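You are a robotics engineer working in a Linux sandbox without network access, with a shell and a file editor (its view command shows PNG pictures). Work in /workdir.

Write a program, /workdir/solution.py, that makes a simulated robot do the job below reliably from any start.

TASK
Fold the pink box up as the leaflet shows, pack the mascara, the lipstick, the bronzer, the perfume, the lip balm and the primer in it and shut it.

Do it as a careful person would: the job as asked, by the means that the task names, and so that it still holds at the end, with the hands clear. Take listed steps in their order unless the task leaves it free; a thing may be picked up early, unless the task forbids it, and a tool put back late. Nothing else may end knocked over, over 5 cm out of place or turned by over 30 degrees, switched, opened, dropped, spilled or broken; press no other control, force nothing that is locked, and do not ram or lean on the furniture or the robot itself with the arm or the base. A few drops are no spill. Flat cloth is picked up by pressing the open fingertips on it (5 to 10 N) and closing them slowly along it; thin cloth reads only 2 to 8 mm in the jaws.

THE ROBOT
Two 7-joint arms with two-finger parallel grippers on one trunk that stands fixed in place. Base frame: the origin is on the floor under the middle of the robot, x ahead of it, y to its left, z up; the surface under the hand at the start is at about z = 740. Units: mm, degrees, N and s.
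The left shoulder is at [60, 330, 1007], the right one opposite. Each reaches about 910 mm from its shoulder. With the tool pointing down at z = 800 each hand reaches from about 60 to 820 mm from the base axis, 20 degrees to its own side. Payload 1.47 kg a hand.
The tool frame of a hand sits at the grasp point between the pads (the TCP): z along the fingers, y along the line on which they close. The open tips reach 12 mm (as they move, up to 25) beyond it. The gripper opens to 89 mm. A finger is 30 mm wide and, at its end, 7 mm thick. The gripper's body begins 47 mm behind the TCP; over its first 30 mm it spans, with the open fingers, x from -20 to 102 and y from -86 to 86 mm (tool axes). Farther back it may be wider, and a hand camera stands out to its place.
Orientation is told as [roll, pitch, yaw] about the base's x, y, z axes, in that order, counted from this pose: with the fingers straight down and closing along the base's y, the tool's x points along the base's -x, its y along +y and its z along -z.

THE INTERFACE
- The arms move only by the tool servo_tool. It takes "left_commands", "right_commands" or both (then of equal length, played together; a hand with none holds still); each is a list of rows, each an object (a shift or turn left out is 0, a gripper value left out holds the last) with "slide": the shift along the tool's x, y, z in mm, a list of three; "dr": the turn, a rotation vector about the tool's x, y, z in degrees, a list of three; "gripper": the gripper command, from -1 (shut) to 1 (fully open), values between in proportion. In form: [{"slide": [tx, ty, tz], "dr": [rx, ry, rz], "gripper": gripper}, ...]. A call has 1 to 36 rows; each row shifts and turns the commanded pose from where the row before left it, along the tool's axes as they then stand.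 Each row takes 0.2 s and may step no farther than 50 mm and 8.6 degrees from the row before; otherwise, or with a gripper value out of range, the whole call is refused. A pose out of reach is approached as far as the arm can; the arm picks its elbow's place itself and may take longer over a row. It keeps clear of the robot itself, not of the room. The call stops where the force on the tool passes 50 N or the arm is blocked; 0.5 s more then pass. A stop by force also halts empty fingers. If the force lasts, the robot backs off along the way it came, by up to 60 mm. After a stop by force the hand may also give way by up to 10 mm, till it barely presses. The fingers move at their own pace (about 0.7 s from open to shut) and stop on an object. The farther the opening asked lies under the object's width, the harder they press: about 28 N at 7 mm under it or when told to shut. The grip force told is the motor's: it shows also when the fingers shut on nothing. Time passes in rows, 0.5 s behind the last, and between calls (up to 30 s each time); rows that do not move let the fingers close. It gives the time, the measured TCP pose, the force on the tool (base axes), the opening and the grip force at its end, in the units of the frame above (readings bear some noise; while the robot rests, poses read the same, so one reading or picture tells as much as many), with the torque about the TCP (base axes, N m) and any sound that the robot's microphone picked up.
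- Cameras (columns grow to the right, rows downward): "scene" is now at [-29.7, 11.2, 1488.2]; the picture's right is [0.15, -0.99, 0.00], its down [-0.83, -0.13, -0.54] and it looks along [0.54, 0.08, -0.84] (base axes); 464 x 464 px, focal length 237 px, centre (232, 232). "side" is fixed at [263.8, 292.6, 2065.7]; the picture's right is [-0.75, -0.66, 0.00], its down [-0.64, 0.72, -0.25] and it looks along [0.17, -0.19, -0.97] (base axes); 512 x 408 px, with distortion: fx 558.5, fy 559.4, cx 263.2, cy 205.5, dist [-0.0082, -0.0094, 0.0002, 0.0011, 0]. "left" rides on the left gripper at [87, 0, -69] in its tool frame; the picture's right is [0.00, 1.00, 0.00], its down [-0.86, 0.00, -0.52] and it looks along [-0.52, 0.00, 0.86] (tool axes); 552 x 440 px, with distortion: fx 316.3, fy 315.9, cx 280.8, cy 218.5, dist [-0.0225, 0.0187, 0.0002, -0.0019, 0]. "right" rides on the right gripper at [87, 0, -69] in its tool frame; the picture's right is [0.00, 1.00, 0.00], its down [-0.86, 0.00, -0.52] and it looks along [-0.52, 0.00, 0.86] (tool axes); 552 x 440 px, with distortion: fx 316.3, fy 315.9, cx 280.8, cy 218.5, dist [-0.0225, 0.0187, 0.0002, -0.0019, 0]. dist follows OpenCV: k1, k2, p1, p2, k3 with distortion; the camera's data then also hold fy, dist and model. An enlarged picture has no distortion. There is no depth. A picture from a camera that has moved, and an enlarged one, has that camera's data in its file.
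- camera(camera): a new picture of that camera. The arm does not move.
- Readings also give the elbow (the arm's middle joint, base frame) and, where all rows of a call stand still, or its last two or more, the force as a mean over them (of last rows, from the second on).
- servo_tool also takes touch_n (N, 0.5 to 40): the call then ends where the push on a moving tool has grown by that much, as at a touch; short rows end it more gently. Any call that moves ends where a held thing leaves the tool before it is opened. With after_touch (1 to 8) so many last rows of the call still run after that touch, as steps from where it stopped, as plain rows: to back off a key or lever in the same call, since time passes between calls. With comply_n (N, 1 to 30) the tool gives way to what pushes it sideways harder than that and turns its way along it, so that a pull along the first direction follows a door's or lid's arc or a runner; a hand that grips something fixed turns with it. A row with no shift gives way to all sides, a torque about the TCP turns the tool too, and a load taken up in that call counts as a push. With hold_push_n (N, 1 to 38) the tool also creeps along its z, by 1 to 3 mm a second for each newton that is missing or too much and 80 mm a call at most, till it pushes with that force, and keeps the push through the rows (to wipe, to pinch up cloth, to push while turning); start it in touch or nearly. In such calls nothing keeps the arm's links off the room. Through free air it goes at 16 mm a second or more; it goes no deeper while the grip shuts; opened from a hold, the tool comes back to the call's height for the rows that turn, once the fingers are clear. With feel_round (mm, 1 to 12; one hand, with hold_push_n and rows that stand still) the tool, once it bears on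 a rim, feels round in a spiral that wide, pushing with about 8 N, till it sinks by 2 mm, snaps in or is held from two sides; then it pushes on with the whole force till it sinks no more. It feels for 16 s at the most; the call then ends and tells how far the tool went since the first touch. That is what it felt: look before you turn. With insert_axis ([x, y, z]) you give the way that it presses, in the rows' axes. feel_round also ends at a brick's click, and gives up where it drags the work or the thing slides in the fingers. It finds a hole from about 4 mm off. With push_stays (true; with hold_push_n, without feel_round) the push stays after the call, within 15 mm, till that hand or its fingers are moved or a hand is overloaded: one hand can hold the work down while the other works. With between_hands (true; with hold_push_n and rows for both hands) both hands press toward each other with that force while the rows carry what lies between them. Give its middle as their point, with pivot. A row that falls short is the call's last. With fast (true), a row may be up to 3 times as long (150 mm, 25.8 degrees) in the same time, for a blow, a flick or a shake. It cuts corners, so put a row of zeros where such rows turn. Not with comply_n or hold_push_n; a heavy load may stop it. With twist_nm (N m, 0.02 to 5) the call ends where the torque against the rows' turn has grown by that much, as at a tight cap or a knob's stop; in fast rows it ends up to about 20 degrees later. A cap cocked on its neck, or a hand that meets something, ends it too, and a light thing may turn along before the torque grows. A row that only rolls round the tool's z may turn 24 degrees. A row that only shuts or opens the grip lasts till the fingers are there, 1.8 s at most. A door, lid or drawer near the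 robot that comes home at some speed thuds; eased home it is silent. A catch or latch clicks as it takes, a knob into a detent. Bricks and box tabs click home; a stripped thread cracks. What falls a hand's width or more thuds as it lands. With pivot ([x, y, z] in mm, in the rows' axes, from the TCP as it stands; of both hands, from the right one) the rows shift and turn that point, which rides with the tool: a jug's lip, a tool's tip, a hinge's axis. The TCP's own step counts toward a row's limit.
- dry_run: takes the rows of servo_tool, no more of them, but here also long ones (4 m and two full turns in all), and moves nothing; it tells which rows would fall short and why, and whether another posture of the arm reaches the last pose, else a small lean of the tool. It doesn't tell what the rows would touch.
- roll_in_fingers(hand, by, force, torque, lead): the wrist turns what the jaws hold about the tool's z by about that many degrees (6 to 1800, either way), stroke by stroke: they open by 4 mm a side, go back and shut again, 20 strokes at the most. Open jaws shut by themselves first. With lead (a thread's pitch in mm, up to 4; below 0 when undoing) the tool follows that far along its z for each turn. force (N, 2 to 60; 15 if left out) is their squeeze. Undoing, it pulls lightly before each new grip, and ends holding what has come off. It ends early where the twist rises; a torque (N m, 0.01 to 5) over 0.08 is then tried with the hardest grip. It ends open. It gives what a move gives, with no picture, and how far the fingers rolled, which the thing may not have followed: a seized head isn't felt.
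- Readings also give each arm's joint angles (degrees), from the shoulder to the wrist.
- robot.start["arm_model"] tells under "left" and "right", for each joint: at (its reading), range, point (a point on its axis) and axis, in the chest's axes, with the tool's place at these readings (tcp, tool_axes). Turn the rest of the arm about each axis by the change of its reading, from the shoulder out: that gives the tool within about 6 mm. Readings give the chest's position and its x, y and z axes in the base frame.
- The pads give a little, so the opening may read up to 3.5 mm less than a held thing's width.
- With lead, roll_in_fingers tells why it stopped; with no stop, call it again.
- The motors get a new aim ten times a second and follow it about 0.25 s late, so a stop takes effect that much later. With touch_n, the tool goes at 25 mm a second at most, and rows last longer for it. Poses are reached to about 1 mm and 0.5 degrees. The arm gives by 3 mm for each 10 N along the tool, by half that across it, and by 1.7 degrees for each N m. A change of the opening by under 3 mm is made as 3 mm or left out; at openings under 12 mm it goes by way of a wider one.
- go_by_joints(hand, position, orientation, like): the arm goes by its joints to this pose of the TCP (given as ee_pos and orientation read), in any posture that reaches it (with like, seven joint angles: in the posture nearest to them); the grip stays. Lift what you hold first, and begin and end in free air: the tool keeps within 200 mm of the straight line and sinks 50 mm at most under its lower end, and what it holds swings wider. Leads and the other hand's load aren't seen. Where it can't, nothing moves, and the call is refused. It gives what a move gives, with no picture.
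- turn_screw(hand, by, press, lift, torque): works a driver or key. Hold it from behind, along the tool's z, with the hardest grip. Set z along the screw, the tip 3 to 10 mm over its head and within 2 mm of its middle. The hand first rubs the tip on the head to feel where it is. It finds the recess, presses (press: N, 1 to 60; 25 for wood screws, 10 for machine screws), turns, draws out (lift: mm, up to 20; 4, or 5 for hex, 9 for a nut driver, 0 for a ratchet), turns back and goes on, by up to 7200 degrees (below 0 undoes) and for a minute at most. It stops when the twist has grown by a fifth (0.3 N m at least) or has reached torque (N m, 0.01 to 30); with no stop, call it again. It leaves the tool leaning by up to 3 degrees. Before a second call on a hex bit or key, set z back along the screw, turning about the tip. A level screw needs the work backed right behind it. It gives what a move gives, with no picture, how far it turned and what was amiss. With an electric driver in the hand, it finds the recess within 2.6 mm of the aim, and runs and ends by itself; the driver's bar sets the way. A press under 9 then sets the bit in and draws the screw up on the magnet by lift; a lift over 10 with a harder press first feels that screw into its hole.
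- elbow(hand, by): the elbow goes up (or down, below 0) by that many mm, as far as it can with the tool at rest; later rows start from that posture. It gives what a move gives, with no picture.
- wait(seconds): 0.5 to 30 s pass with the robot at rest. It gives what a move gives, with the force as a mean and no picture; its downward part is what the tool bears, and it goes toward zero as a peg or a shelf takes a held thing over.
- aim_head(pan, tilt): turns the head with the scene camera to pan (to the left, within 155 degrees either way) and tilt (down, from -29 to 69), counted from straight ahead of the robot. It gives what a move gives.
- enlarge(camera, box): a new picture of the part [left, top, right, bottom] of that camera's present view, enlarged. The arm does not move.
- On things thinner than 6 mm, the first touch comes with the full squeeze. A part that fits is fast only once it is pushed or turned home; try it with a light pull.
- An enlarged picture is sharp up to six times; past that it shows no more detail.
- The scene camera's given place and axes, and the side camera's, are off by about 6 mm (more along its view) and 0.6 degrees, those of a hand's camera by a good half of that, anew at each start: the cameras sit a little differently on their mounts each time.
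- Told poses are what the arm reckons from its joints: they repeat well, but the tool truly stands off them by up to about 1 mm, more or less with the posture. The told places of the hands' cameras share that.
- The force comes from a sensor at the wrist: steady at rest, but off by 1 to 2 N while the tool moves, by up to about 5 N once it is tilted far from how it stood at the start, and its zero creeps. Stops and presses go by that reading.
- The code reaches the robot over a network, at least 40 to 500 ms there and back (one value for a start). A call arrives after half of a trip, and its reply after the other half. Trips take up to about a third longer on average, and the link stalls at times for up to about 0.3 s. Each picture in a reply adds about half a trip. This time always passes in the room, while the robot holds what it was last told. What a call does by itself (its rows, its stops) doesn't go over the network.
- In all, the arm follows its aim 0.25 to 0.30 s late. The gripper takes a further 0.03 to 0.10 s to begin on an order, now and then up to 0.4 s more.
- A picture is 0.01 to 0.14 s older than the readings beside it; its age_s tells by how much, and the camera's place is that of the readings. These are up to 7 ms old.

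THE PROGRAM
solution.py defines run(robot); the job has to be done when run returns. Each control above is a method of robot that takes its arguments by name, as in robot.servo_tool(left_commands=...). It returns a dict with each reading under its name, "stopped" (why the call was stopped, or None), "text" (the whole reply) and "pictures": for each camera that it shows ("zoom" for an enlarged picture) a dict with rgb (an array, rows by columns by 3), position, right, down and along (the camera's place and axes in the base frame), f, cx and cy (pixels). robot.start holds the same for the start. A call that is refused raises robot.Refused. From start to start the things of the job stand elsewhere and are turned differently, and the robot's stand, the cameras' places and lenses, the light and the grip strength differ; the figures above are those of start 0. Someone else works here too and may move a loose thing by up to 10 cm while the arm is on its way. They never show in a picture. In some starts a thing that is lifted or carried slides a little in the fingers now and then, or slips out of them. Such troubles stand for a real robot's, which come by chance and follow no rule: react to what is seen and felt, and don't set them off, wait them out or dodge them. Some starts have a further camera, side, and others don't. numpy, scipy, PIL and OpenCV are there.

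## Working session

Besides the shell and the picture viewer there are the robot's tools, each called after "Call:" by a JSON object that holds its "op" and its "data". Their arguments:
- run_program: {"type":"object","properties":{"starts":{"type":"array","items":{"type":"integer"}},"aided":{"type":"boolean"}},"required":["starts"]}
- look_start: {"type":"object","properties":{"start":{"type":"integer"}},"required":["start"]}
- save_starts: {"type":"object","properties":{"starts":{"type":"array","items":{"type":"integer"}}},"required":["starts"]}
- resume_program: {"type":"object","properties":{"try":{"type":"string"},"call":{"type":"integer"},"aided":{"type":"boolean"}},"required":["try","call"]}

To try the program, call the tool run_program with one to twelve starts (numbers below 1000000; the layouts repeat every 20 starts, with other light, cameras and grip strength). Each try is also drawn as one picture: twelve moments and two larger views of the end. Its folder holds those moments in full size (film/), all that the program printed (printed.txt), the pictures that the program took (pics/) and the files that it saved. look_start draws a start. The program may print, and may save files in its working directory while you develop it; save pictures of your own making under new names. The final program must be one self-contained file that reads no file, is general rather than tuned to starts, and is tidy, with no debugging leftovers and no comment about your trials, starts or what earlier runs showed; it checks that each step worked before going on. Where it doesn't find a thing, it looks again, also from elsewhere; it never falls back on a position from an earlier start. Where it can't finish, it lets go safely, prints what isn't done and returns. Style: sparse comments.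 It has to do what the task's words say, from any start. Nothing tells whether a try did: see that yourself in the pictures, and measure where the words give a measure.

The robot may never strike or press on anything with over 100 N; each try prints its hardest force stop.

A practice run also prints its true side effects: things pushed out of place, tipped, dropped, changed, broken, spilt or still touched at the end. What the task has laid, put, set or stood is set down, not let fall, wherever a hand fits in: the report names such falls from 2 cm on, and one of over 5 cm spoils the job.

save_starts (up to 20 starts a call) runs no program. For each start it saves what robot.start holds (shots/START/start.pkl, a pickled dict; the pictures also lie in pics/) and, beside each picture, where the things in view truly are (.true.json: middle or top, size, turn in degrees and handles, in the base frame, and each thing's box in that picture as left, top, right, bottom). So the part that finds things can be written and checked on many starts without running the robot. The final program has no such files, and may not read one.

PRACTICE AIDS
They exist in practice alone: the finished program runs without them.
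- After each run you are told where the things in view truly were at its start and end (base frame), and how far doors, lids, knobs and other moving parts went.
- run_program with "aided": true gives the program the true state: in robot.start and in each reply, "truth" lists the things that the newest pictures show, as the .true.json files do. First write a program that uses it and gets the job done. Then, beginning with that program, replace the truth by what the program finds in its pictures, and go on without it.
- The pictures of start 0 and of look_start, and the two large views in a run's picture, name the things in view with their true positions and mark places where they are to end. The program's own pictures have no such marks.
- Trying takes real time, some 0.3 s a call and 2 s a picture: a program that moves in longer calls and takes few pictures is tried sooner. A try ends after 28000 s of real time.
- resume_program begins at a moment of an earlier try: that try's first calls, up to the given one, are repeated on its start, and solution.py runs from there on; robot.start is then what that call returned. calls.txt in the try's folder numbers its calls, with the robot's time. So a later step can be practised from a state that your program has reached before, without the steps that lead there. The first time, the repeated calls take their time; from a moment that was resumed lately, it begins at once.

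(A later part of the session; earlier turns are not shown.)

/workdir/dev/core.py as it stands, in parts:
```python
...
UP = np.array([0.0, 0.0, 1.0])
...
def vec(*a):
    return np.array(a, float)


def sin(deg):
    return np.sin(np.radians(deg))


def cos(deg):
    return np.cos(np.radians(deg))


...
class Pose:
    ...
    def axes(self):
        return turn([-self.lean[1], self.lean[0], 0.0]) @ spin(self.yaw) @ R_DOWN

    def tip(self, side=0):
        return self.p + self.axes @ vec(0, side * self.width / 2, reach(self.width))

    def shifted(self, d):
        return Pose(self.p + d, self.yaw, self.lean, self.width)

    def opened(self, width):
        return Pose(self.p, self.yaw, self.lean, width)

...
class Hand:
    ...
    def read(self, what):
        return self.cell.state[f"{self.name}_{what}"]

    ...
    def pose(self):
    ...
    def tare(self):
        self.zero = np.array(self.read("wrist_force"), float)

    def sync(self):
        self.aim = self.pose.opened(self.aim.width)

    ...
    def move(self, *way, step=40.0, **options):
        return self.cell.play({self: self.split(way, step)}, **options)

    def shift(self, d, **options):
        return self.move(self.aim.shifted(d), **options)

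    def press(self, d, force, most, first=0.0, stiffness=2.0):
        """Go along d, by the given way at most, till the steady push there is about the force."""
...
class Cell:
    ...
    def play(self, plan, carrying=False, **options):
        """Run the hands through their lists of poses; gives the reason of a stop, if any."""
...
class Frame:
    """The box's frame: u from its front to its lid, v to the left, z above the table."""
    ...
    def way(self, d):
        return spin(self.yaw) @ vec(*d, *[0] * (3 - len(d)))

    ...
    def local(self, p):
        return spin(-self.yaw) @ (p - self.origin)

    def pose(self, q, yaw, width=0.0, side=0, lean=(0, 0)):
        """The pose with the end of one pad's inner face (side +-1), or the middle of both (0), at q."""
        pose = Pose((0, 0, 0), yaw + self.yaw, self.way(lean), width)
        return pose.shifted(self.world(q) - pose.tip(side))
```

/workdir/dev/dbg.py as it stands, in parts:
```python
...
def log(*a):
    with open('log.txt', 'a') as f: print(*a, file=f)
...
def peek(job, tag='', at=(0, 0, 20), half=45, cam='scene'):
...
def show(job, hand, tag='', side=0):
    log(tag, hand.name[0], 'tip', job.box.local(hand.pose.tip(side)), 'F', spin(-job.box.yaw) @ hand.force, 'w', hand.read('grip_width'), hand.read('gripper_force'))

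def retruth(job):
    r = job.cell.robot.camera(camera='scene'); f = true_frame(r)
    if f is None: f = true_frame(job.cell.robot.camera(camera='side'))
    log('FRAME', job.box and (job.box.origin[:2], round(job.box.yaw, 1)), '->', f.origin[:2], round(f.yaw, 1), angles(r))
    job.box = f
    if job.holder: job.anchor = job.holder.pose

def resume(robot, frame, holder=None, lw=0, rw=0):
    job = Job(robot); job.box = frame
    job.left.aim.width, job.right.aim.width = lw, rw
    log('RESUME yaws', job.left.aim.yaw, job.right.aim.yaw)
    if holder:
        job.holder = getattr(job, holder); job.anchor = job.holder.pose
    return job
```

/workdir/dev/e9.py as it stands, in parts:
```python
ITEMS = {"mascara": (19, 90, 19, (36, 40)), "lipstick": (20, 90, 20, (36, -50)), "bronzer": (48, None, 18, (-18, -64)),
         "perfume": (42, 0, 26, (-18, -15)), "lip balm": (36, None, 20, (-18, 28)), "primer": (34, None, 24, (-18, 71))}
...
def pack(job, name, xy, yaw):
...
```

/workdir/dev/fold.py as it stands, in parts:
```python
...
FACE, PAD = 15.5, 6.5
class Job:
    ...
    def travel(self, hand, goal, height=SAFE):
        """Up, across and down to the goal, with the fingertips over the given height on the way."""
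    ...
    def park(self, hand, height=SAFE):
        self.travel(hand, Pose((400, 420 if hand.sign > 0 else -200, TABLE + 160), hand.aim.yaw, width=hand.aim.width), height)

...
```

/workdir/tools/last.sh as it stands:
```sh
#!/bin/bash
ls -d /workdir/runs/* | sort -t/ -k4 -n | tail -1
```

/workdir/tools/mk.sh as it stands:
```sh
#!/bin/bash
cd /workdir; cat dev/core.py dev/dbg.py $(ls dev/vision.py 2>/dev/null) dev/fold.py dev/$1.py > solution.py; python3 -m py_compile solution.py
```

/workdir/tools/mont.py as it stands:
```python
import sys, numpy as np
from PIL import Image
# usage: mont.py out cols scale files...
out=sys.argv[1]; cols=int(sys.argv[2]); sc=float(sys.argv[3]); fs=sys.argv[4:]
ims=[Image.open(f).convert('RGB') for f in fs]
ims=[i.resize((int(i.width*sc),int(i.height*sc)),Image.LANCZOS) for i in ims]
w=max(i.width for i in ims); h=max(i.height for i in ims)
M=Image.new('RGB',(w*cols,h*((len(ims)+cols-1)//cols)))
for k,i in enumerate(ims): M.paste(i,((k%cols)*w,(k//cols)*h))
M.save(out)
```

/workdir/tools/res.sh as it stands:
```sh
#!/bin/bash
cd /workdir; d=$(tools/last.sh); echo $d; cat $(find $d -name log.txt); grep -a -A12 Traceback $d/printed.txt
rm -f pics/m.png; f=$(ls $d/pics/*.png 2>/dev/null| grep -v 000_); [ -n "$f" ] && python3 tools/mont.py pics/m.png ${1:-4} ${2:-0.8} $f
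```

View /workdir/pics/m.png

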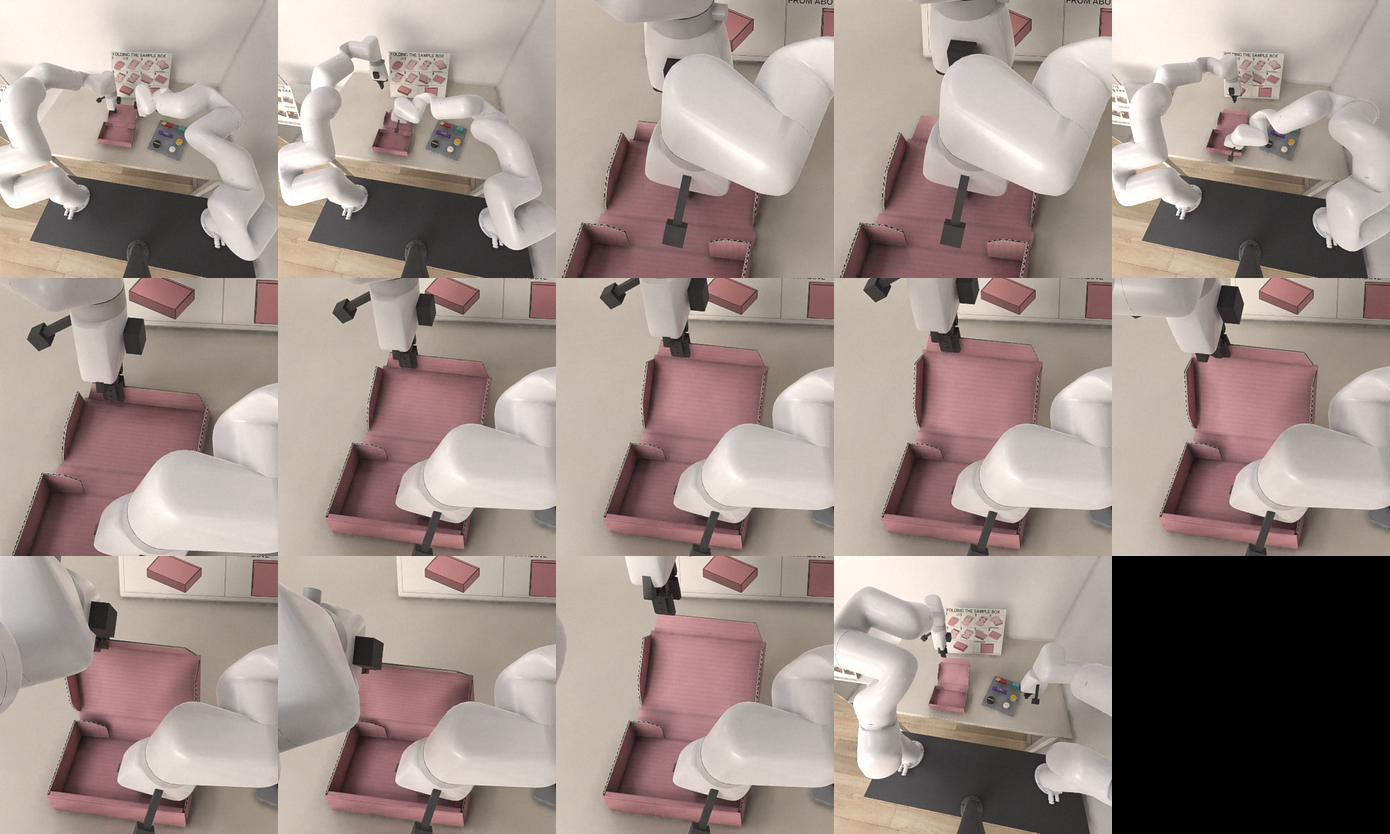

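```bash
cd /workdir; cat > dev/e14.py <<'EOF'

def run(robot):
    job = resume(robot, Frame(393, 218, 1.8), None, 26, 0)
    L, R = job.left, job.right
    def corner(u, z, yaw=180, lean=0):
        across = abs(cos(yaw))
        size = FACE * across + PAD * np.sqrt(1 - across ** 2)
        return job.box.pose((u + size * cos(lean), 10, z - size * sin(lean)), yaw, lean=(lean, 0))
    def on_lid(b, r):
        return vec(71.5 + r * cos(b) + 1.5 * sin(b), 44 + r * sin(b) - 1.5 * cos(b))
    def straddle(b, width=86.0, back=73.5):
        slope = 180 - b
        drop = (45.5 + 1.5 * sin(slope) - 37) * cos(slope) - (back - 72) * sin(slope)
        lean = slope + np.degrees(np.arcsin(drop / width))
        return job.box.pose((back, 10, 37), 270, width, 1, (lean, 0))
    job.travel(R, job.box.pose((-73, -45, 54), 0, lean=(-28, -12)), 90)
    R.press(-UP, 10, 14, 3, 3.3)
    job.holder, job.anchor = R, R.pose
    show(job, R, 'horn'); retruth(job)
    job.travel(L, corner(245, 75), 190)
    L.tare()
    L.move(*[corner(*q) for q in ((220, 80), (190, 108), (171, 126), (131, 153), (101, 161), (71, 158), (46, 152))], step=10.0)
    show(job, L, 'up'); peek(job, 'up', (20, 0, 60), 50)
    L.move(corner(*on_lid(115, 116)), corner(*on_lid(124, 114)), step=8.0)
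    show(job, L, 'lid'); peek(job, 'lid', (20, 0, 60), 50)
    R.sync(); job.holder = None
    R.move(R.aim.shifted(job.box.way((-3, 0, 8))), R.aim.shifted(job.box.way((-55, 0, 25))), step=8.0)
    L.move(corner(*on_lid(135, 112)), corner(*on_lid(145, 106), 200, 5), corner(*on_lid(152, 98), 235, 10), corner(*on_lid(156, 92), 270, 20), step=8.0)
    show(job, L, 'spun'); peek(job, 'spun', (20, 0, 60), 50)
    front = on_lid(158, 84)
    def opening(width, lean):
        return job.box.pose((front[0], 10, front[1]), 270, width, -1, (lean, 0))
    L.move(*[opening(w, 20) for w in (10, 22, 34, 46, 58, 70, 80, 89, 89)])
    show(job, L, 'open', 1); peek(job, 'open', (20, 0, 60), 50)
    L.move(straddle(159, 89, 78), straddle(160, 86, 75), step=4.0)
    show(job, L, 'straddle', 1); peek(job, 'straddle', (0, 0, 40), 45, 'right')
    def horn(u, z, lean=22):
        return job.box.pose((u - FACE * cos(lean), -10, z - FACE * sin(lean)), 0, lean=(-lean, 0))
    def on_flap(b, flap, r=23, off=1.5):
        a = b + flap
        return vec(71.5, 44) + 133 * vec(cos(b), sin(b)) + r * vec(cos(a), sin(a)) + off * vec(sin(a), -cos(a))
    def state(tag):
        back = job.box.local(L.pose.tip(1))
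        c = job.box.local(R.pose.tip() + R.pose.axes @ vec(FACE, 0, 0) * -1)
        log(tag, 'back', back, 'corner', c, 'FL', L.force, 'FR', R.force)
        peek(job, tag, (0, 0, 40), 45, 'right')
    R.move(horn(-110, 95), horn(*on_flap(160, 46, 23, 12)), step=15.0)
    R.tare()
    for flap in (60, 80, 95):
        R.move(*[horn(*on_flap(160, f)) for f in (flap - 12, flap - 6, flap)], step=5.0)
        state('flap %d' % flap)
    for _ in range(3):
        back = job.box.local(L.pose.tip(1))[0]
        c = job.box.local(R.pose.tip() - FACE * R.pose.axes[:, 0])[0]
        miss = back - 73 - 59.5 - c
        if abs(miss) < 0.6: break
        R.shift(job.box.way((min(miss * 1.2, 6), 0)), step=3.0)
    state('in')
    for b in (163, 166, 169):
        job.cell.play({L: [straddle(b - 1.5, 86, 75), straddle(b, 86, 75)], R: [R.aim.shifted(-2.5 * UP), R.aim.shifted(-5 * UP)]})
        state('down %d' % b)
    L.move(straddle(172, 86, 75), step=3.0)
    state('172')
    R.move(R.aim.shifted(job.box.way((-12, 0, 4))), R.aim.shifted(job.box.way((-50, 0, 25))), step=6.0)
    state('R off')
    for b in (176, 180, 183):
        L.move(straddle(b, 86, 76), step=3.0); state('lid %d' % b)
    L.shift(job.box.way((2, 0, 12)), step=3.0); L.shift(70 * UP)
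    peek(job, 'free', (0, 0, 40), 45)
    for _ in range(3):
        robot.wait(seconds=15)
        peek(job, 'free', (0, 0, 40), 45)
EOF
tools/mk.sh e14
```

```text
(no output)
```

Call:
{"op": "resume_program", "data": {"try": "057_start0", "call": 301, "aided": true}}

```text
start 0: the program ran to its end; ended at 558 s after 58 calls; force stops 0; side effects: sample box is still touched; sample box front is still touched; picture: runs/058_start0/film.png
truly, at the start (base frame, mm): pink box middle [430.0, 180.0, 741.0], turned -91.0 degrees; mascara middle [505.0, -78.0, 757.0], turned -105.0 degrees; pink box inside top [431.0, 180.0, 743.0], turned -91.0 degrees; lipstick middle [582.0, -86.0, 758.0], turned -105.0 degrees; bronzer middle [425.0, -30.0, 757.0], turned -105.0 degrees; perfume middle [558.0, -177.0, 761.0], turned -105.0 degrees; lip balm middle [460.0, -163.0, 758.0], turned -105.0 degrees; primer middle [398.0, -122.0, 760.0], turned -105.0 degrees; pink box right side middle [428.0, 57.0, 741.0], turned to 0.0 degrees (shut 90.0, open 0.0); pink box back wall middle [523.0, 179.0, 741.0], turned to -0.0 degrees (shut 90.0, open 0.0); pink box right back ear middle [521.0, 56.0, 741.0], turned to 0.0 degrees (shut 90.0, open 0.0); pink box front wall middle [336.0, 181.0, 741.0], turned to -0.0 degrees (shut 90.0, open 0.0); pink box right front ear middle [333.0, 58.0, 741.0], turned to 0.0 degrees (shut 90.0, open 0.0); pink box wall top middle [311.0, 181.0, 741.0], turned to -0.0 degrees (shut 90.0, open 0.0); small work board middle [486.0, -104.0, 744.0], turned -105.0 degrees; pink box inner wall middle [287.0, 181.0, 741.0], turned to -0.0 degrees (shut 90.0, open 0.0)
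truly, at the end (base frame, mm): pink box middle [168.0, 168.0, 740.0], turned -90.0 degrees; mascara middle [505.0, -78.0, 757.0], turned -105.0 degrees; pink box inside top [170.0, 168.0, 741.0], turned -90.0 degrees; lipstick middle [582.0, -86.0, 758.0], turned -105.0 degrees; bronzer middle [425.0, -30.0, 757.0], turned -105.0 degrees; perfume middle [558.0, -177.0, 761.0], turned -105.0 degrees; lip balm middle [460.0, -163.0, 758.0], turned -105.0 degrees; primer middle [398.0, -122.0, 760.0], turned -105.0 degrees; pink box lid middle [309.0, 168.0, 802.0], turned to 27.0 degrees (shut 90.0, open 0.0); pink box left lid wing middle [297.0, 265.0, 813.0], turned to 89.6 degrees (shut 90.0, open 0.0); pink box lid flap middle [339.0, 168.0, 875.0], turned to 47.9 degrees (shut 90.0, open 0.0); pink box left back ear middle [240.0, 245.0, 745.0], turned to 88.3 degrees (shut 90.0, open 0.0); pink box back wall middle [256.0, 168.0, 734.0], turned to 44.7 degrees (shut 90.0, open 0.0); pink box left side middle [173.0, 270.0, 761.0], turned to 88.8 degrees (shut 90.0, open 0.0); pink box right lid wing middle [297.0, 71.0, 813.0], turned to 90.4 degrees (shut 90.0, open 0.0); pink box right back ear middle [240.0, 90.0, 745.0], turned to 88.7 degrees (shut 90.0, open 0.0)
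truly, parts that move: pink box right side turns from 90 (shut) to 0 (open) degrees: 0 at the start, 0 to 89.3 on the way, 89.3 at the end; pink box back wall turns from 90 (shut) to 0 (open) degrees: -0 at the start, -0.1 to 90.6 on the way, 44.7 at the end; pink box right back ear turns from 90 (shut) to 0 (open) degrees: 0 at the start, 0 to 89.2 on the way, 88.7 at the end; pink box front wall turns from 90 (shut) to 0 (open) degrees: -0 at the start, -0 to 89.8 on the way, 89.8 at the end; pink box right front ear turns from 90 (shut) to 0 (open) degrees: 0 at the start, 0 to 0 on the way, 0 at the end; pink box wall top turns from 90 (shut) to 0 (open) degrees: -0 at the start, -0 to 85.4 on the way, 85.3 at the end; pink box inner wall turns from 90 (shut) to 0 (open) degrees: -0 at the start, -0 to 93.6 on the way, 93.6 at the end; pink box left lid wing turns from 90 (shut) to 0 (open) degrees: 89.7 at the start, 89.6 to 89.7 on the way, 89.6 at the end
```

```bash
cd /workdir; tools/res.sh 6 0.55; tail -1 $(tools/last.sh)/calls.txt
```

```text
/workdir/runs/058_start0
RESUME yaws 270.90314167001094 0.7997381999476261
horn r tip [-72.7 -44.9  45.2] F [-2.3 -3.8 10.7] w 0.0 23.4
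FRAME (array([393., 218.]), 1.8) -> [394. 219.] 1.5 fwall=89 Llidwing=90 Lside=89 lid=-0 lidflap=46 Rbear=89 Rside=89 walltop=85
up l tip [ 62.5   9.8 152.3] F [ 1.1 -0.2  0.9] w 0.0 21.8
SEE up t=476 fwall=89 innerwall=94 Llidwing=90 lid=12 lidflap=48 Rlidwing=90 Rside=89 walltop=85 [([394.0, 219.0, 742.0], -89.0, 0)]
lid l tip [ 25.2  10.3 139.7] F [1.2 0.9 0.9] w 0.0 21.8
SEE lid t=478 fwall=90 innerwall=94 Llidwing=90 lid=32 lidflap=48 Rlidwing=90 Rside=89 walltop=85 [([394.0, 220.0, 743.0], -88.0, 1)]
spun l tip [-6.   9.6 81.6] F [ 0.2  0.3 -0.2] w 0.0 22.7
SEE spun t=485 bwall=49 Lbear=89 Llidwing=90 lid=13 lidflap=48 Rbear=89 Rlidwing=90 Rside=89 [([201.0, 186.0, 741.0], -86.0, 0)]
open l tip [77.9 10.2 46.6] F [-0.2  0.2  0. ] w 88.8 0.2
SEE open t=488 bwall=44 Lbear=89 Llidwing=90 lid=12 lidflap=48 Rbear=89 Rlidwing=90 Rside=89 [([201.0, 186.0, 741.0], -86.0, 0)]
straddle l tip [75.1 10.  37.2] F [-0.1  0.4 -0.4] w 85.9 0.1
SEE straddle t=489 bwall=44 Lbear=89 lid=12 lidflap=48 Rbear=89 Rlidwing=90 Rside=89 walltop=85 [([201.0, 186.0, 741.0], -86.0, 0)]
flap 60 back [75.  10.1 37.2] corner [-72.  -10.9  75.5] FL [-0.1  0.4 -0.4] FR [0.3 0.  0. ]
SEE flap 60 t=493 bwall=43 Lbear=89 Llidwing=90 Lside=89 lid=12 lidflap=48 Rbear=89 Rlidwing=90 [([201.0, 186.0, 741.0], -86.0, 0)]
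flap 80 back [75.  10.1 37.2] corner [-66.7 -10.7  70.2] FL [-0.2  0.3 -0.4] FR [ 0.4 -0.1  0. ]
SEE flap 80 t=494 bwall=43 Lbear=89 Llidwing=90 Lside=89 lid=12 lidflap=48 Rbear=89 Rlidwing=90 [([201.0, 186.0, 741.0], -86.0, 0)]
flap 95 back [75.  10.1 37.2] corner [-61.2 -10.8  68.1] FL [-0.1  0.3 -0.5] FR [ 0.1 -0.1  0.3]
SEE flap 95 t=496 bwall=40 Lbear=89 Llidwing=90 Lside=89 lid=11 lidflap=48 Rbear=89 Rlidwing=90 [([201.0, 186.0, 741.0], -86.0, 0)]
in back [75.3 10.  38.1] corner [-56.8 -10.3  67.4] FL [2.5 0.5 0.8] FR [-3.1 -0.4  0.4]
SEE in t=497 bwall=38 Lbear=89 Llidwing=90 Lside=89 lid=17 lidflap=48 Rbear=89 Rlidwing=90 [([206.0, 186.0, 742.0], -86.0, 0)]
down 163 back [76.4 10.1 38.8] corner [-57.2 -10.3  63. ] FL [4.8 1.7 3.8] FR [-3.7 -0.9  1.3]
SEE down 163 t=498 bwall=36 Lbear=89 Llidwing=90 Lside=89 lid=27 lidflap=52 Rbear=89 Rlidwing=90 [([204.0, 185.0, 751.0], -85.0, 7)]
down 166 back [77.  10.2 38.9] corner [-57.3 -10.4  56.8] FL [6.  2.1 4.7] FR [-4.  -0.5  0.5]
SEE down 166 t=500 bwall=36 Lbear=89 Llidwing=90 Lside=89 lid=41 lidflap=55 Rbear=89 Rlidwing=90 [([205.0, 184.0, 764.0], -85.0, 18)]
down 169 back [76.6 10.  38.3] corner [-57.3 -10.3  52.5] FL [4.6 2.  4.3] FR [-3.2 -0.6  0.3]
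SEE down 169 t=501 bwall=36 Lbear=88 Llidwing=90 Lside=89 lid=54 lidflap=55 Rbear=89 Rlidwing=90 [([210.0, 183.0, 775.0], -84.0, 28)]
172 back [77.  10.3 39.2] corner [-58.3 -10.   51.6] FL [5.9 1.9 5.3] FR [-4.3 -0.5 -0.1]
SEE 172 t=502 bwall=36 Lbear=88 Llidwing=90 Lside=89 lid=62 lidflap=55 Rbear=89 Rlidwing=90 [([212.0, 182.0, 784.0], -84.0, 36)]
R off back [74.7 10.3 36.3] corner [-104.3  -11.    77.5] FL [-0.2  0.3  0. ] FR [0.7 0.2 0.1]
SEE R off t=504 bwall=38 Lbear=88 Llidwing=90 Lside=89 lid=25 lidflap=48 Rbear=89 Rlidwing=90 [([178.0, 173.0, 745.0], -84.0, 11)]
lid 176 back [75.7 10.1 37.4] corner [-104.4  -10.8   77.3] FL [-0.1  0.5 -0.1] FR [0.2 0.2 0. ]
SEE lid 176 t=505 bwall=40 Lbear=88 Llidwing=90 Lside=89 lid=26 lidflap=48 Rbear=89 Rlidwing=90 [([177.0, 173.0, 744.0], -85.0, 12)]
lid 180 back [75.7  9.6 36.9] corner [-104.5  -10.7   77.4] FL [0.1 0.1 0.2] FR [0.4 0.  0.3]
SEE lid 180 t=507 bwall=43 Lbear=88 Llidwing=90 Lside=89 lid=26 lidflap=48 Rbear=89 Rlidwing=90 [([173.0, 171.0, 742.0], -87.0, 12)]
lid 183 back [75.8  9.3 37.4] corner [-104.5  -10.8   77.4] FL [-0.3  0.1  0.3] FR [ 0.4 -0.2  0. ]
SEE lid 183 t=508 bwall=45 Lbear=88 Llidwing=90 Lside=89 lid=27 lidflap=48 Rbear=89 Rlidwing=90 [([169.0, 168.0, 740.0], -90.0, 13)]
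SEE free t=511 bwall=45 Lbear=88 Llidwing=90 Lside=89 lid=27 lidflap=48 Rbear=89 Rlidwing=90 [([168.0, 168.0, 740.0], -90.0, 13)]
SEE free t=511 bwall=45 Lbear=88 Llidwing=90 Lside=89 lid=27 lidflap=48 Rbear=89 Rlidwing=90 [([168.0, 168.0, 740.0], -90.0, 13)]
SEE free t=511 bwall=45 Lbear=88 Llidwing=90 Lside=89 lid=27 lidflap=48 Rbear=89 Rlidwing=90 [([168.0, 168.0, 740.0], -90.0, 13)]
SEE free t=511 bwall=45 Lbear=88 Llidwing=90 Lside=89 lid=27 lidflap=48 Rbear=89 Rlidwing=90 [([168.0, 168.0, 740.0], -90.0, 13)]
359 558.0 s enlarge
```

View /workdir/pics/m.png

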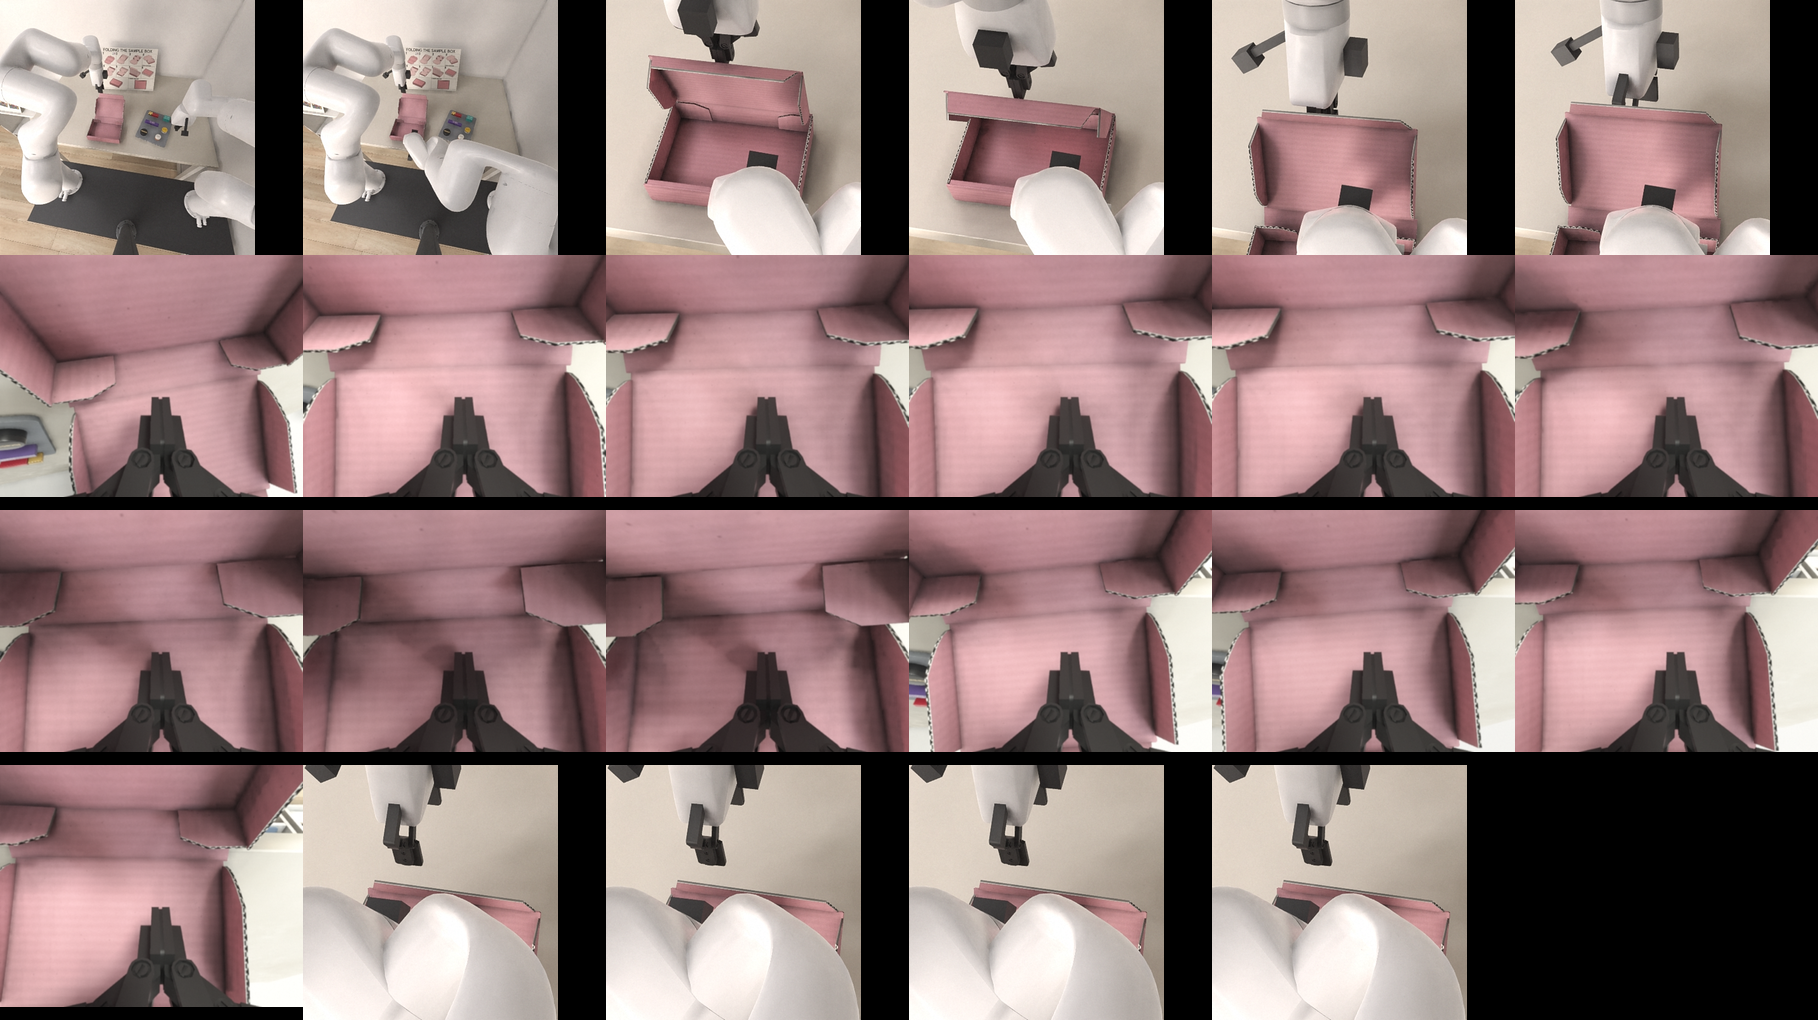

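```bash
cd /workdir; python3 - <<'EOF'
e9=open('dev/e9.py').read()
head=e9[:e9.index('def run(robot)')]
s=open('dev/e14.py').read()
s=s.replace("def run(robot):\n    job = resume(robot, Frame(393, 218, 1.8), None, 26, 0)\n","def shut(job, robot):\n")
old=s[s.index("    job.travel(R, job.box.pose((-73, -45, 54)"):s.index("    job.travel(L, corner(245, 75), 190)")]
s=s.replace(old,"""    def bumper(u):
        return job.box.pose((u - FACE * cos(28), 0, 11), 0, 80, lean=(-28, 0))
    job.travel(R, bumper(-95), 90)
    R.move(bumper(-75), step=6.0)
""")
old=s[s.index("    L.move(corner(*on_lid(115, 116))"):s.index("    show(job, L, 'spun')")]
s=s.replace(old,"""    L.move(corner(*on_lid(115, 116)), corner(*on_lid(124, 114)), step=8.0)
    show(job, L, 'lid'); peek(job, 'lid', (20, 0, 60), 50)
    L.move(corner(*on_lid(135, 110)), corner(*on_lid(143, 104)), step=8.0)
    show(job, L, 'lid'); peek(job, 'lid', (20, 0, 60), 50)
    R.move(bumper(-90), bumper(-115).shifted(30 * UP).opened(0), step=12.0)
    L.move(corner(*on_lid(149, 101), 200, 5), corner(*on_lid(153, 97), 235, 10), corner(*on_lid(156, 92), 270, 20), step=8.0)
""")
s=head+s+'''
def run(robot):
    job = resume(robot, Frame(393, 218, 1.8), None, 26, 0)
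    at = {"mascara": (505, -78), "lipstick": (582, -86), "bronzer": (425, -30), "perfume": (558, -177), "lip balm": (460, -163), "primer": (398, -122)}
    for name in ITEMS:
        pack(job, name, at[name], -105)
    job.park(job.right)
    retruth(job)
    shut(job, robot)
'''
open('dev/e15.py','w').write(s)
EOF
tools/mk.sh e15
```

```text
(no output)
```

Call:
{"op": "resume_program", "data": {"try": "057_start0", "call": 301, "aided": true}}

```text
start 0: the program ran to its end; ended at 687 s after 104 calls; force stops 0; side effects: none; picture: runs/059_start0/film.png
truly, at the start (base frame, mm): pink box middle [430.0, 180.0, 741.0], turned -91.0 degrees; mascara middle [505.0, -78.0, 757.0], turned -105.0 degrees; pink box inside top [431.0, 180.0, 743.0], turned -91.0 degrees; lipstick middle [582.0, -86.0, 758.0], turned -105.0 degrees; bronzer middle [425.0, -30.0, 757.0], turned -105.0 degrees; perfume middle [558.0, -177.0, 761.0], turned -105.0 degrees; lip balm middle [460.0, -163.0, 758.0], turned -105.0 degrees; primer middle [398.0, -122.0, 760.0], turned -105.0 degrees; pink box right side middle [428.0, 57.0, 741.0], turned to 0.0 degrees (shut 90.0, open 0.0); pink box back wall middle [523.0, 179.0, 741.0], turned to -0.0 degrees (shut 90.0, open 0.0); pink box right back ear middle [521.0, 56.0, 741.0], turned to 0.0 degrees (shut 90.0, open 0.0); pink box front wall middle [336.0, 181.0, 741.0], turned to -0.0 degrees (shut 90.0, open 0.0); pink box right front ear middle [333.0, 58.0, 741.0], turned to 0.0 degrees (shut 90.0, open 0.0); pink box wall top middle [311.0, 181.0, 741.0], turned to -0.0 degrees (shut 90.0, open 0.0); small work board middle [486.0, -104.0, 744.0], turned -105.0 degrees; pink box inner wall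 middle [287.0, 181.0, 741.0], turned to -0.0 degrees (shut 90.0, open 0.0)
truly, at the end (base frame, mm): pink box middle [392.0, 219.0, 741.0], turned -88.0 degrees; mascara middle [428.0, 261.0, 752.0], turned -87.0 degrees; pink box inside top [394.0, 219.0, 743.0], turned -88.0 degrees; lipstick middle [433.0, 170.0, 753.0], turned -87.0 degrees; bronzer middle [375.0, 153.0, 752.0], turned -87.0 degrees; perfume middle [374.0, 202.0, 756.0], turned 3.0 degrees; lip balm middle [371.0, 246.0, 753.0], turned -87.0 degrees; primer middle [371.0, 288.0, 755.0], turned -87.0 degrees; pink box wall top middle [323.0, 216.0, 785.0], turned to 85.4 degrees (shut 90.0, open 0.0); pink box front wall middle [320.0, 216.0, 763.0], turned to 89.3 degrees (shut 90.0, open 0.0); pink box inner wall middle [327.0, 217.0, 764.0], turned to 93.6 degrees (shut 90.0, open 0.0); pink box lid flap middle [332.0, 217.0, 763.0], turned to 84.8 degrees (shut 90.0, open 0.0); pink box lid middle [399.0, 219.0, 782.0], turned to 94.7 degrees (shut 90.0, open 0.0); pink box back wall middle [465.0, 222.0, 763.0], turned to 87.2 degrees (shut 90.0, open 0.0); pink box left back ear middle [457.0, 299.0, 763.0], turned to 89.6 degrees (shut 90.0, open 0.0); pink box right back ear middle [463.0, 145.0, 763.0], turned to 89.4 degrees (shut 90.0, open 0.0)
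truly, parts that move: pink box right side turns from 90 (shut) to 0 (open) degrees: 0 at the start, 0 to 89.3 on the way, 89.3 at the end; pink box back wall turns from 90 (shut) to 0 (open) degrees: -0 at the start, -0 to 90.6 on the way, 87.2 at the end; pink box right back ear turns from 90 (shut) to 0 (open) degrees: 0 at the start, 0 to 90 on the way, 89.4 at the end; pink box front wall turns from 90 (shut) to 0 (open) degrees: -0 at the start, -0 to 89.3 on the way, 89.3 at the end; pink box right front ear turns from 90 (shut) to 0 (open) degrees: 0 at the start, 0 to 0 on the way, 0 at the end; pink box wall top turns from 90 (shut) to 0 (open) degrees: -0 at the start, -0 to 85.4 on the way, 85.4 at the end; pink box inner wall turns from 90 (shut) to 0 (open) degrees: -0 at the start, -0 to 93.6 on the way, 93.6 at the end; pink box lid flap turns from 90 (shut) to 0 (open) degrees: 46.1 at the start, 46.1 to 101.1 on the way, 84.8 at the end
```

```bash
cd /workdir; tools/res.sh 6 0.55; grep camera $(tools/last.sh)/calls.txt | tail -12
```

```text
/workdir/runs/059_start0
RESUME yaws 270.90314167001094 0.7997381999476261
mascara grip 19.2 22.0
None
stopped in row 12 (right hand): the force on the tool changed by as much as was asked; the commanded pose now lies on the row's line, as far along as the tool got
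down [ 1.5  1.3 -0.4] [-0.3  0.1  0.1]
lipstick grip 19.9 22.5
None
stopped in row 12 (right hand): the force on the tool changed by as much as was asked; the commanded pose now lies on the row's line, as far along as the tool got
down [ 2.   0.8 -0.1] [0.3 0.  1.1]
bronzer grip 48.0 27.6
None
stopped in row 12 (right hand): the force on the tool changed by as much as was asked; the commanded pose now lies on the row's line, as far along as the tool got
down [-0.7  0.8 -0.2] [0.4 0.  0.7]
perfume grip 42.0 23.1
None
stopped in row 12 (right hand): the force on the tool changed by as much as was asked; the commanded pose now lies on the row's line, as far along as the tool got
down [ 0.6  0.7 -0. ] [-0.2  0.5  0.9]
lip balm grip 36.0 27.6
None
stopped in row 12 (right hand): the force on the tool changed by as much as was asked; the commanded pose now lies on the row's line, as far along as the tool got
down [ 0.1  1.1 -0.3] [0.1 0.1 0.3]
primer grip 34.1 22.3
None
stopped in row 12 (right hand): the force on the tool changed by as much as was asked; the commanded pose now lies on the row's line, as far along as the tool got
down [ 1.4  1.  -0.7] [-0.1 -0.1  1.1]
FRAME (array([393., 218.]), 1.8) -> [394. 219.] 1.5 bwall=31 Lbear=89 Llidwing=90 lid=-0 lidflap=46 Rbear=89 Rlidwing=90
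up l tip [ 62.3  10.8 151.8] F [1.2 0.5 0.6] w 0.0 21.9
SEE up t=604 fwall=89 innerwall=94 Llidwing=90 lid=12 lidflap=48 Rlidwing=90 Rside=89 walltop=85 [([392.0, 219.0, 742.0], -89.0, 0)]
lid l tip [ 25.5  10.4 139.7] F [ 1.8 -0.3  0.6] w 0.0 22.3
SEE lid t=606 fwall=89 innerwall=94 Llidwing=90 lid=31 lidflap=48 Rlidwing=90 Rside=89 walltop=85 [([392.0, 219.0, 742.0], -89.0, 1)]
lid l tip [  5.2  10.8 108.3] F [0.5 0.1 1.9] w 0.0 21.8
SEE lid t=608 bwall=91 fwall=89 innerwall=94 Llidwing=90 lid=51 lidflap=48 Rlidwing=90 walltop=85 [([392.0, 219.0, 741.0], -89.0, 0)]
spun l tip [-5.9  9.5 81. ] F [ 0.6 -0.8  0.9] w 0.0 22.6
SEE spun t=614 bwall=91 fwall=89 innerwall=94 Llidwing=90 lid=64 lidflap=48 Rlidwing=90 walltop=85 [([392.0, 219.0, 741.0], -89.0, 0)]
open l tip [77.4 10.3 46.7] F [-0.1 -0.1  1.2] w 88.8 0.3
SEE open t=616 bwall=91 fwall=89 innerwall=94 Lbear=90 lid=62 lidflap=48 Rbear=90 walltop=85 [([376.0, 219.0, 741.0], -88.0, 0)]
straddle l tip [74.4  9.9 37.5] F [ 1.3 -0.   0.4] w 85.9 0.4
SEE straddle t=618 bwall=91 fwall=89 innerwall=94 Lbear=90 lid=62 lidflap=48 Rbear=90 walltop=85 [([375.0, 219.0, 741.0], -88.0, 0)]
flap 60 back [74.  10.  37.2] corner [-71.8 -10.   76.3] FL [ 0.1  0.2 -0.7] FR [-0.5 -0.5  0.8]
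SEE flap 60 t=622 bwall=89 fwall=89 innerwall=94 Lbear=90 lid=73 lidflap=54 Rbear=90 walltop=85 [([392.0, 220.0, 741.0], -88.0, 0)]
flap 80 back [75.1 10.1 37.4] corner [-67.1  -9.8  70.7] FL [ 2.2  0.1 -1.4] FR [-2.2  0.8  0.5]
SEE flap 80 t=623 bwall=88 fwall=89 innerwall=94 Lbear=89 Llidwing=90 lid=75 lidflap=61 walltop=85 [([396.0, 220.0, 741.0], -88.0, 0)]
flap 95 back [75.6 10.1 37.4] corner [-62.5 -10.2  68.1] FL [ 3.7  0.2 -2. ] FR [-3.8 -0.2  1.1]
SEE flap 95 t=624 bwall=88 fwall=89 innerwall=94 Lbear=89 Llidwing=90 lid=75 lidflap=76 walltop=85 [([396.0, 220.0, 741.0], -87.0, 0)]
in back [76.8 10.3 37.2] corner [-55.7  -9.9  67.9] FL [ 5.5  0.5 -3. ] FR [-5.3 -0.3  1.6]
SEE in t=626 bwall=86 fwall=89 innerwall=94 Lbear=89 Llidwing=90 lid=76 lidflap=93 walltop=85 [([396.0, 220.0, 742.0], -87.0, 0)]
down 163 back [76.1 10.2 37.1] corner [-55.7  -9.9  63.1] FL [ 5.9  0.6 -2.3] FR [-5.3 -0.1  1.3]
SEE down 163 t=627 bwall=87 fwall=89 innerwall=94 Lbear=89 Llidwing=90 lid=77 lidflap=97 walltop=85 [([396.0, 220.0, 742.0], -88.0, 0)]
down 166 back [76.  10.  37.1] corner [-56.2  -9.7  57.2] FL [ 5.9  0.2 -0.6] FR [-5.5  0.3  0.8]
SEE down 166 t=628 bwall=88 fwall=89 innerwall=94 Lbear=89 Llidwing=90 lid=79 lidflap=99 walltop=85 [([396.0, 220.0, 742.0], -88.0, 0)]
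down 169 back [76.   9.7 37.8] corner [-56.1 -10.1  51.6] FL [ 5.5 -0.2 -0.6] FR [-4.7  0.5 -0.2]
SEE down 169 t=630 bwall=88 fwall=89 innerwall=94 Lbear=89 Llidwing=90 lid=81 lidflap=101 walltop=85 [([396.0, 220.0, 742.0], -87.0, 0)]
172 back [76.7  9.4 39.4] corner [-56.1 -10.6  50.9] FL [4.9 0.7 3.7] FR [-5.   0.1 -0.3]
SEE 172 t=630 bwall=87 fwall=89 innerwall=94 Lbear=89 Llidwing=90 lid=82 lidflap=100 walltop=85 [([396.0, 219.0, 741.0], -87.0, 0)]
   # stopped in row 5 (left hand): the held thing left the tool; the commanded pose is now the measured one
R off back [73.3  8.8 37.4] corner [-106.1  -11.2   76.1] FL [-0.2  0.3  0.2] FR [ 0.2  0.1 -0.5]
SEE R off t=634 bwall=86 fwall=89 innerwall=94 Lbear=89 Llidwing=90 lid=85 lidflap=91 walltop=85 [([392.0, 219.0, 741.0], -88.0, 0)]
lid 176 back [76.   9.5 37.4] corner [-106.2  -11.    75.9] FL [-0.8  0.4  1.8] FR [ 0.3  0.  -0.4]
SEE lid 176 t=636 bwall=87 fwall=89 innerwall=94 Lbear=89 lid=89 lidflap=89 Rbear=89 walltop=85 [([392.0, 219.0, 741.0], -88.0, 0)]
lid 180 back [75.9  9.7 38.1] corner [-106.3  -11.    75.9] FL [0.5 0.1 2.4] FR [ 0.2  0.4 -0.3]
SEE lid 180 t=636 bwall=87 fwall=89 innerwall=94 Lbear=89 lid=92 lidflap=87 Rbear=89 walltop=85 [([392.0, 219.0, 741.0], -88.0, 0)]
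lid 183 back [76.2 10.  37.8] corner [-106.2  -11.1   75.9] FL [ 0.  -0.7  3. ] FR [ 0.4  0.2 -0.5]
SEE lid 183 t=637 bwall=87 fwall=89 innerwall=94 Lbear=90 lid=94 lidflap=85 Rbear=90 walltop=85 [([392.0, 219.0, 741.0], -88.0, 0)]
SEE free t=640 bwall=87 fwall=89 innerwall=94 Lbear=90 lid=95 lidflap=85 Rbear=89 walltop=85 [([392.0, 219.0, 741.0], -88.0, 0)]
SEE free t=640 bwall=87 fwall=89 innerwall=94 Lbear=90 lid=95 lidflap=85 Rbear=89 walltop=85 [([392.0, 219.0, 741.0], -88.0, 0)]
SEE free t=640 bwall=87 fwall=89 innerwall=94 Lbear=90 lid=95 lidflap=85 Rbear=89 walltop=85 [([392.0, 219.0, 741.0], -88.0, 0)]
SEE free t=640 bwall=87 fwall=89 innerwall=94 Lbear=90 lid=95 lidflap=85 Rbear=89 walltop=85 [([392.0, 219.0, 741.0], -88.0, 0)]
372 621.7 s camera
374 623.0 s camera
376 624.3 s camera
379 626.4 s camera
381 627.5 s camera
383 628.5 s camera
385 629.6 s camera
387 630.5 s camera
390 634.4 s camera
392 635.5 s camera
394 636.6 s camera
396 637.5 s camera
```

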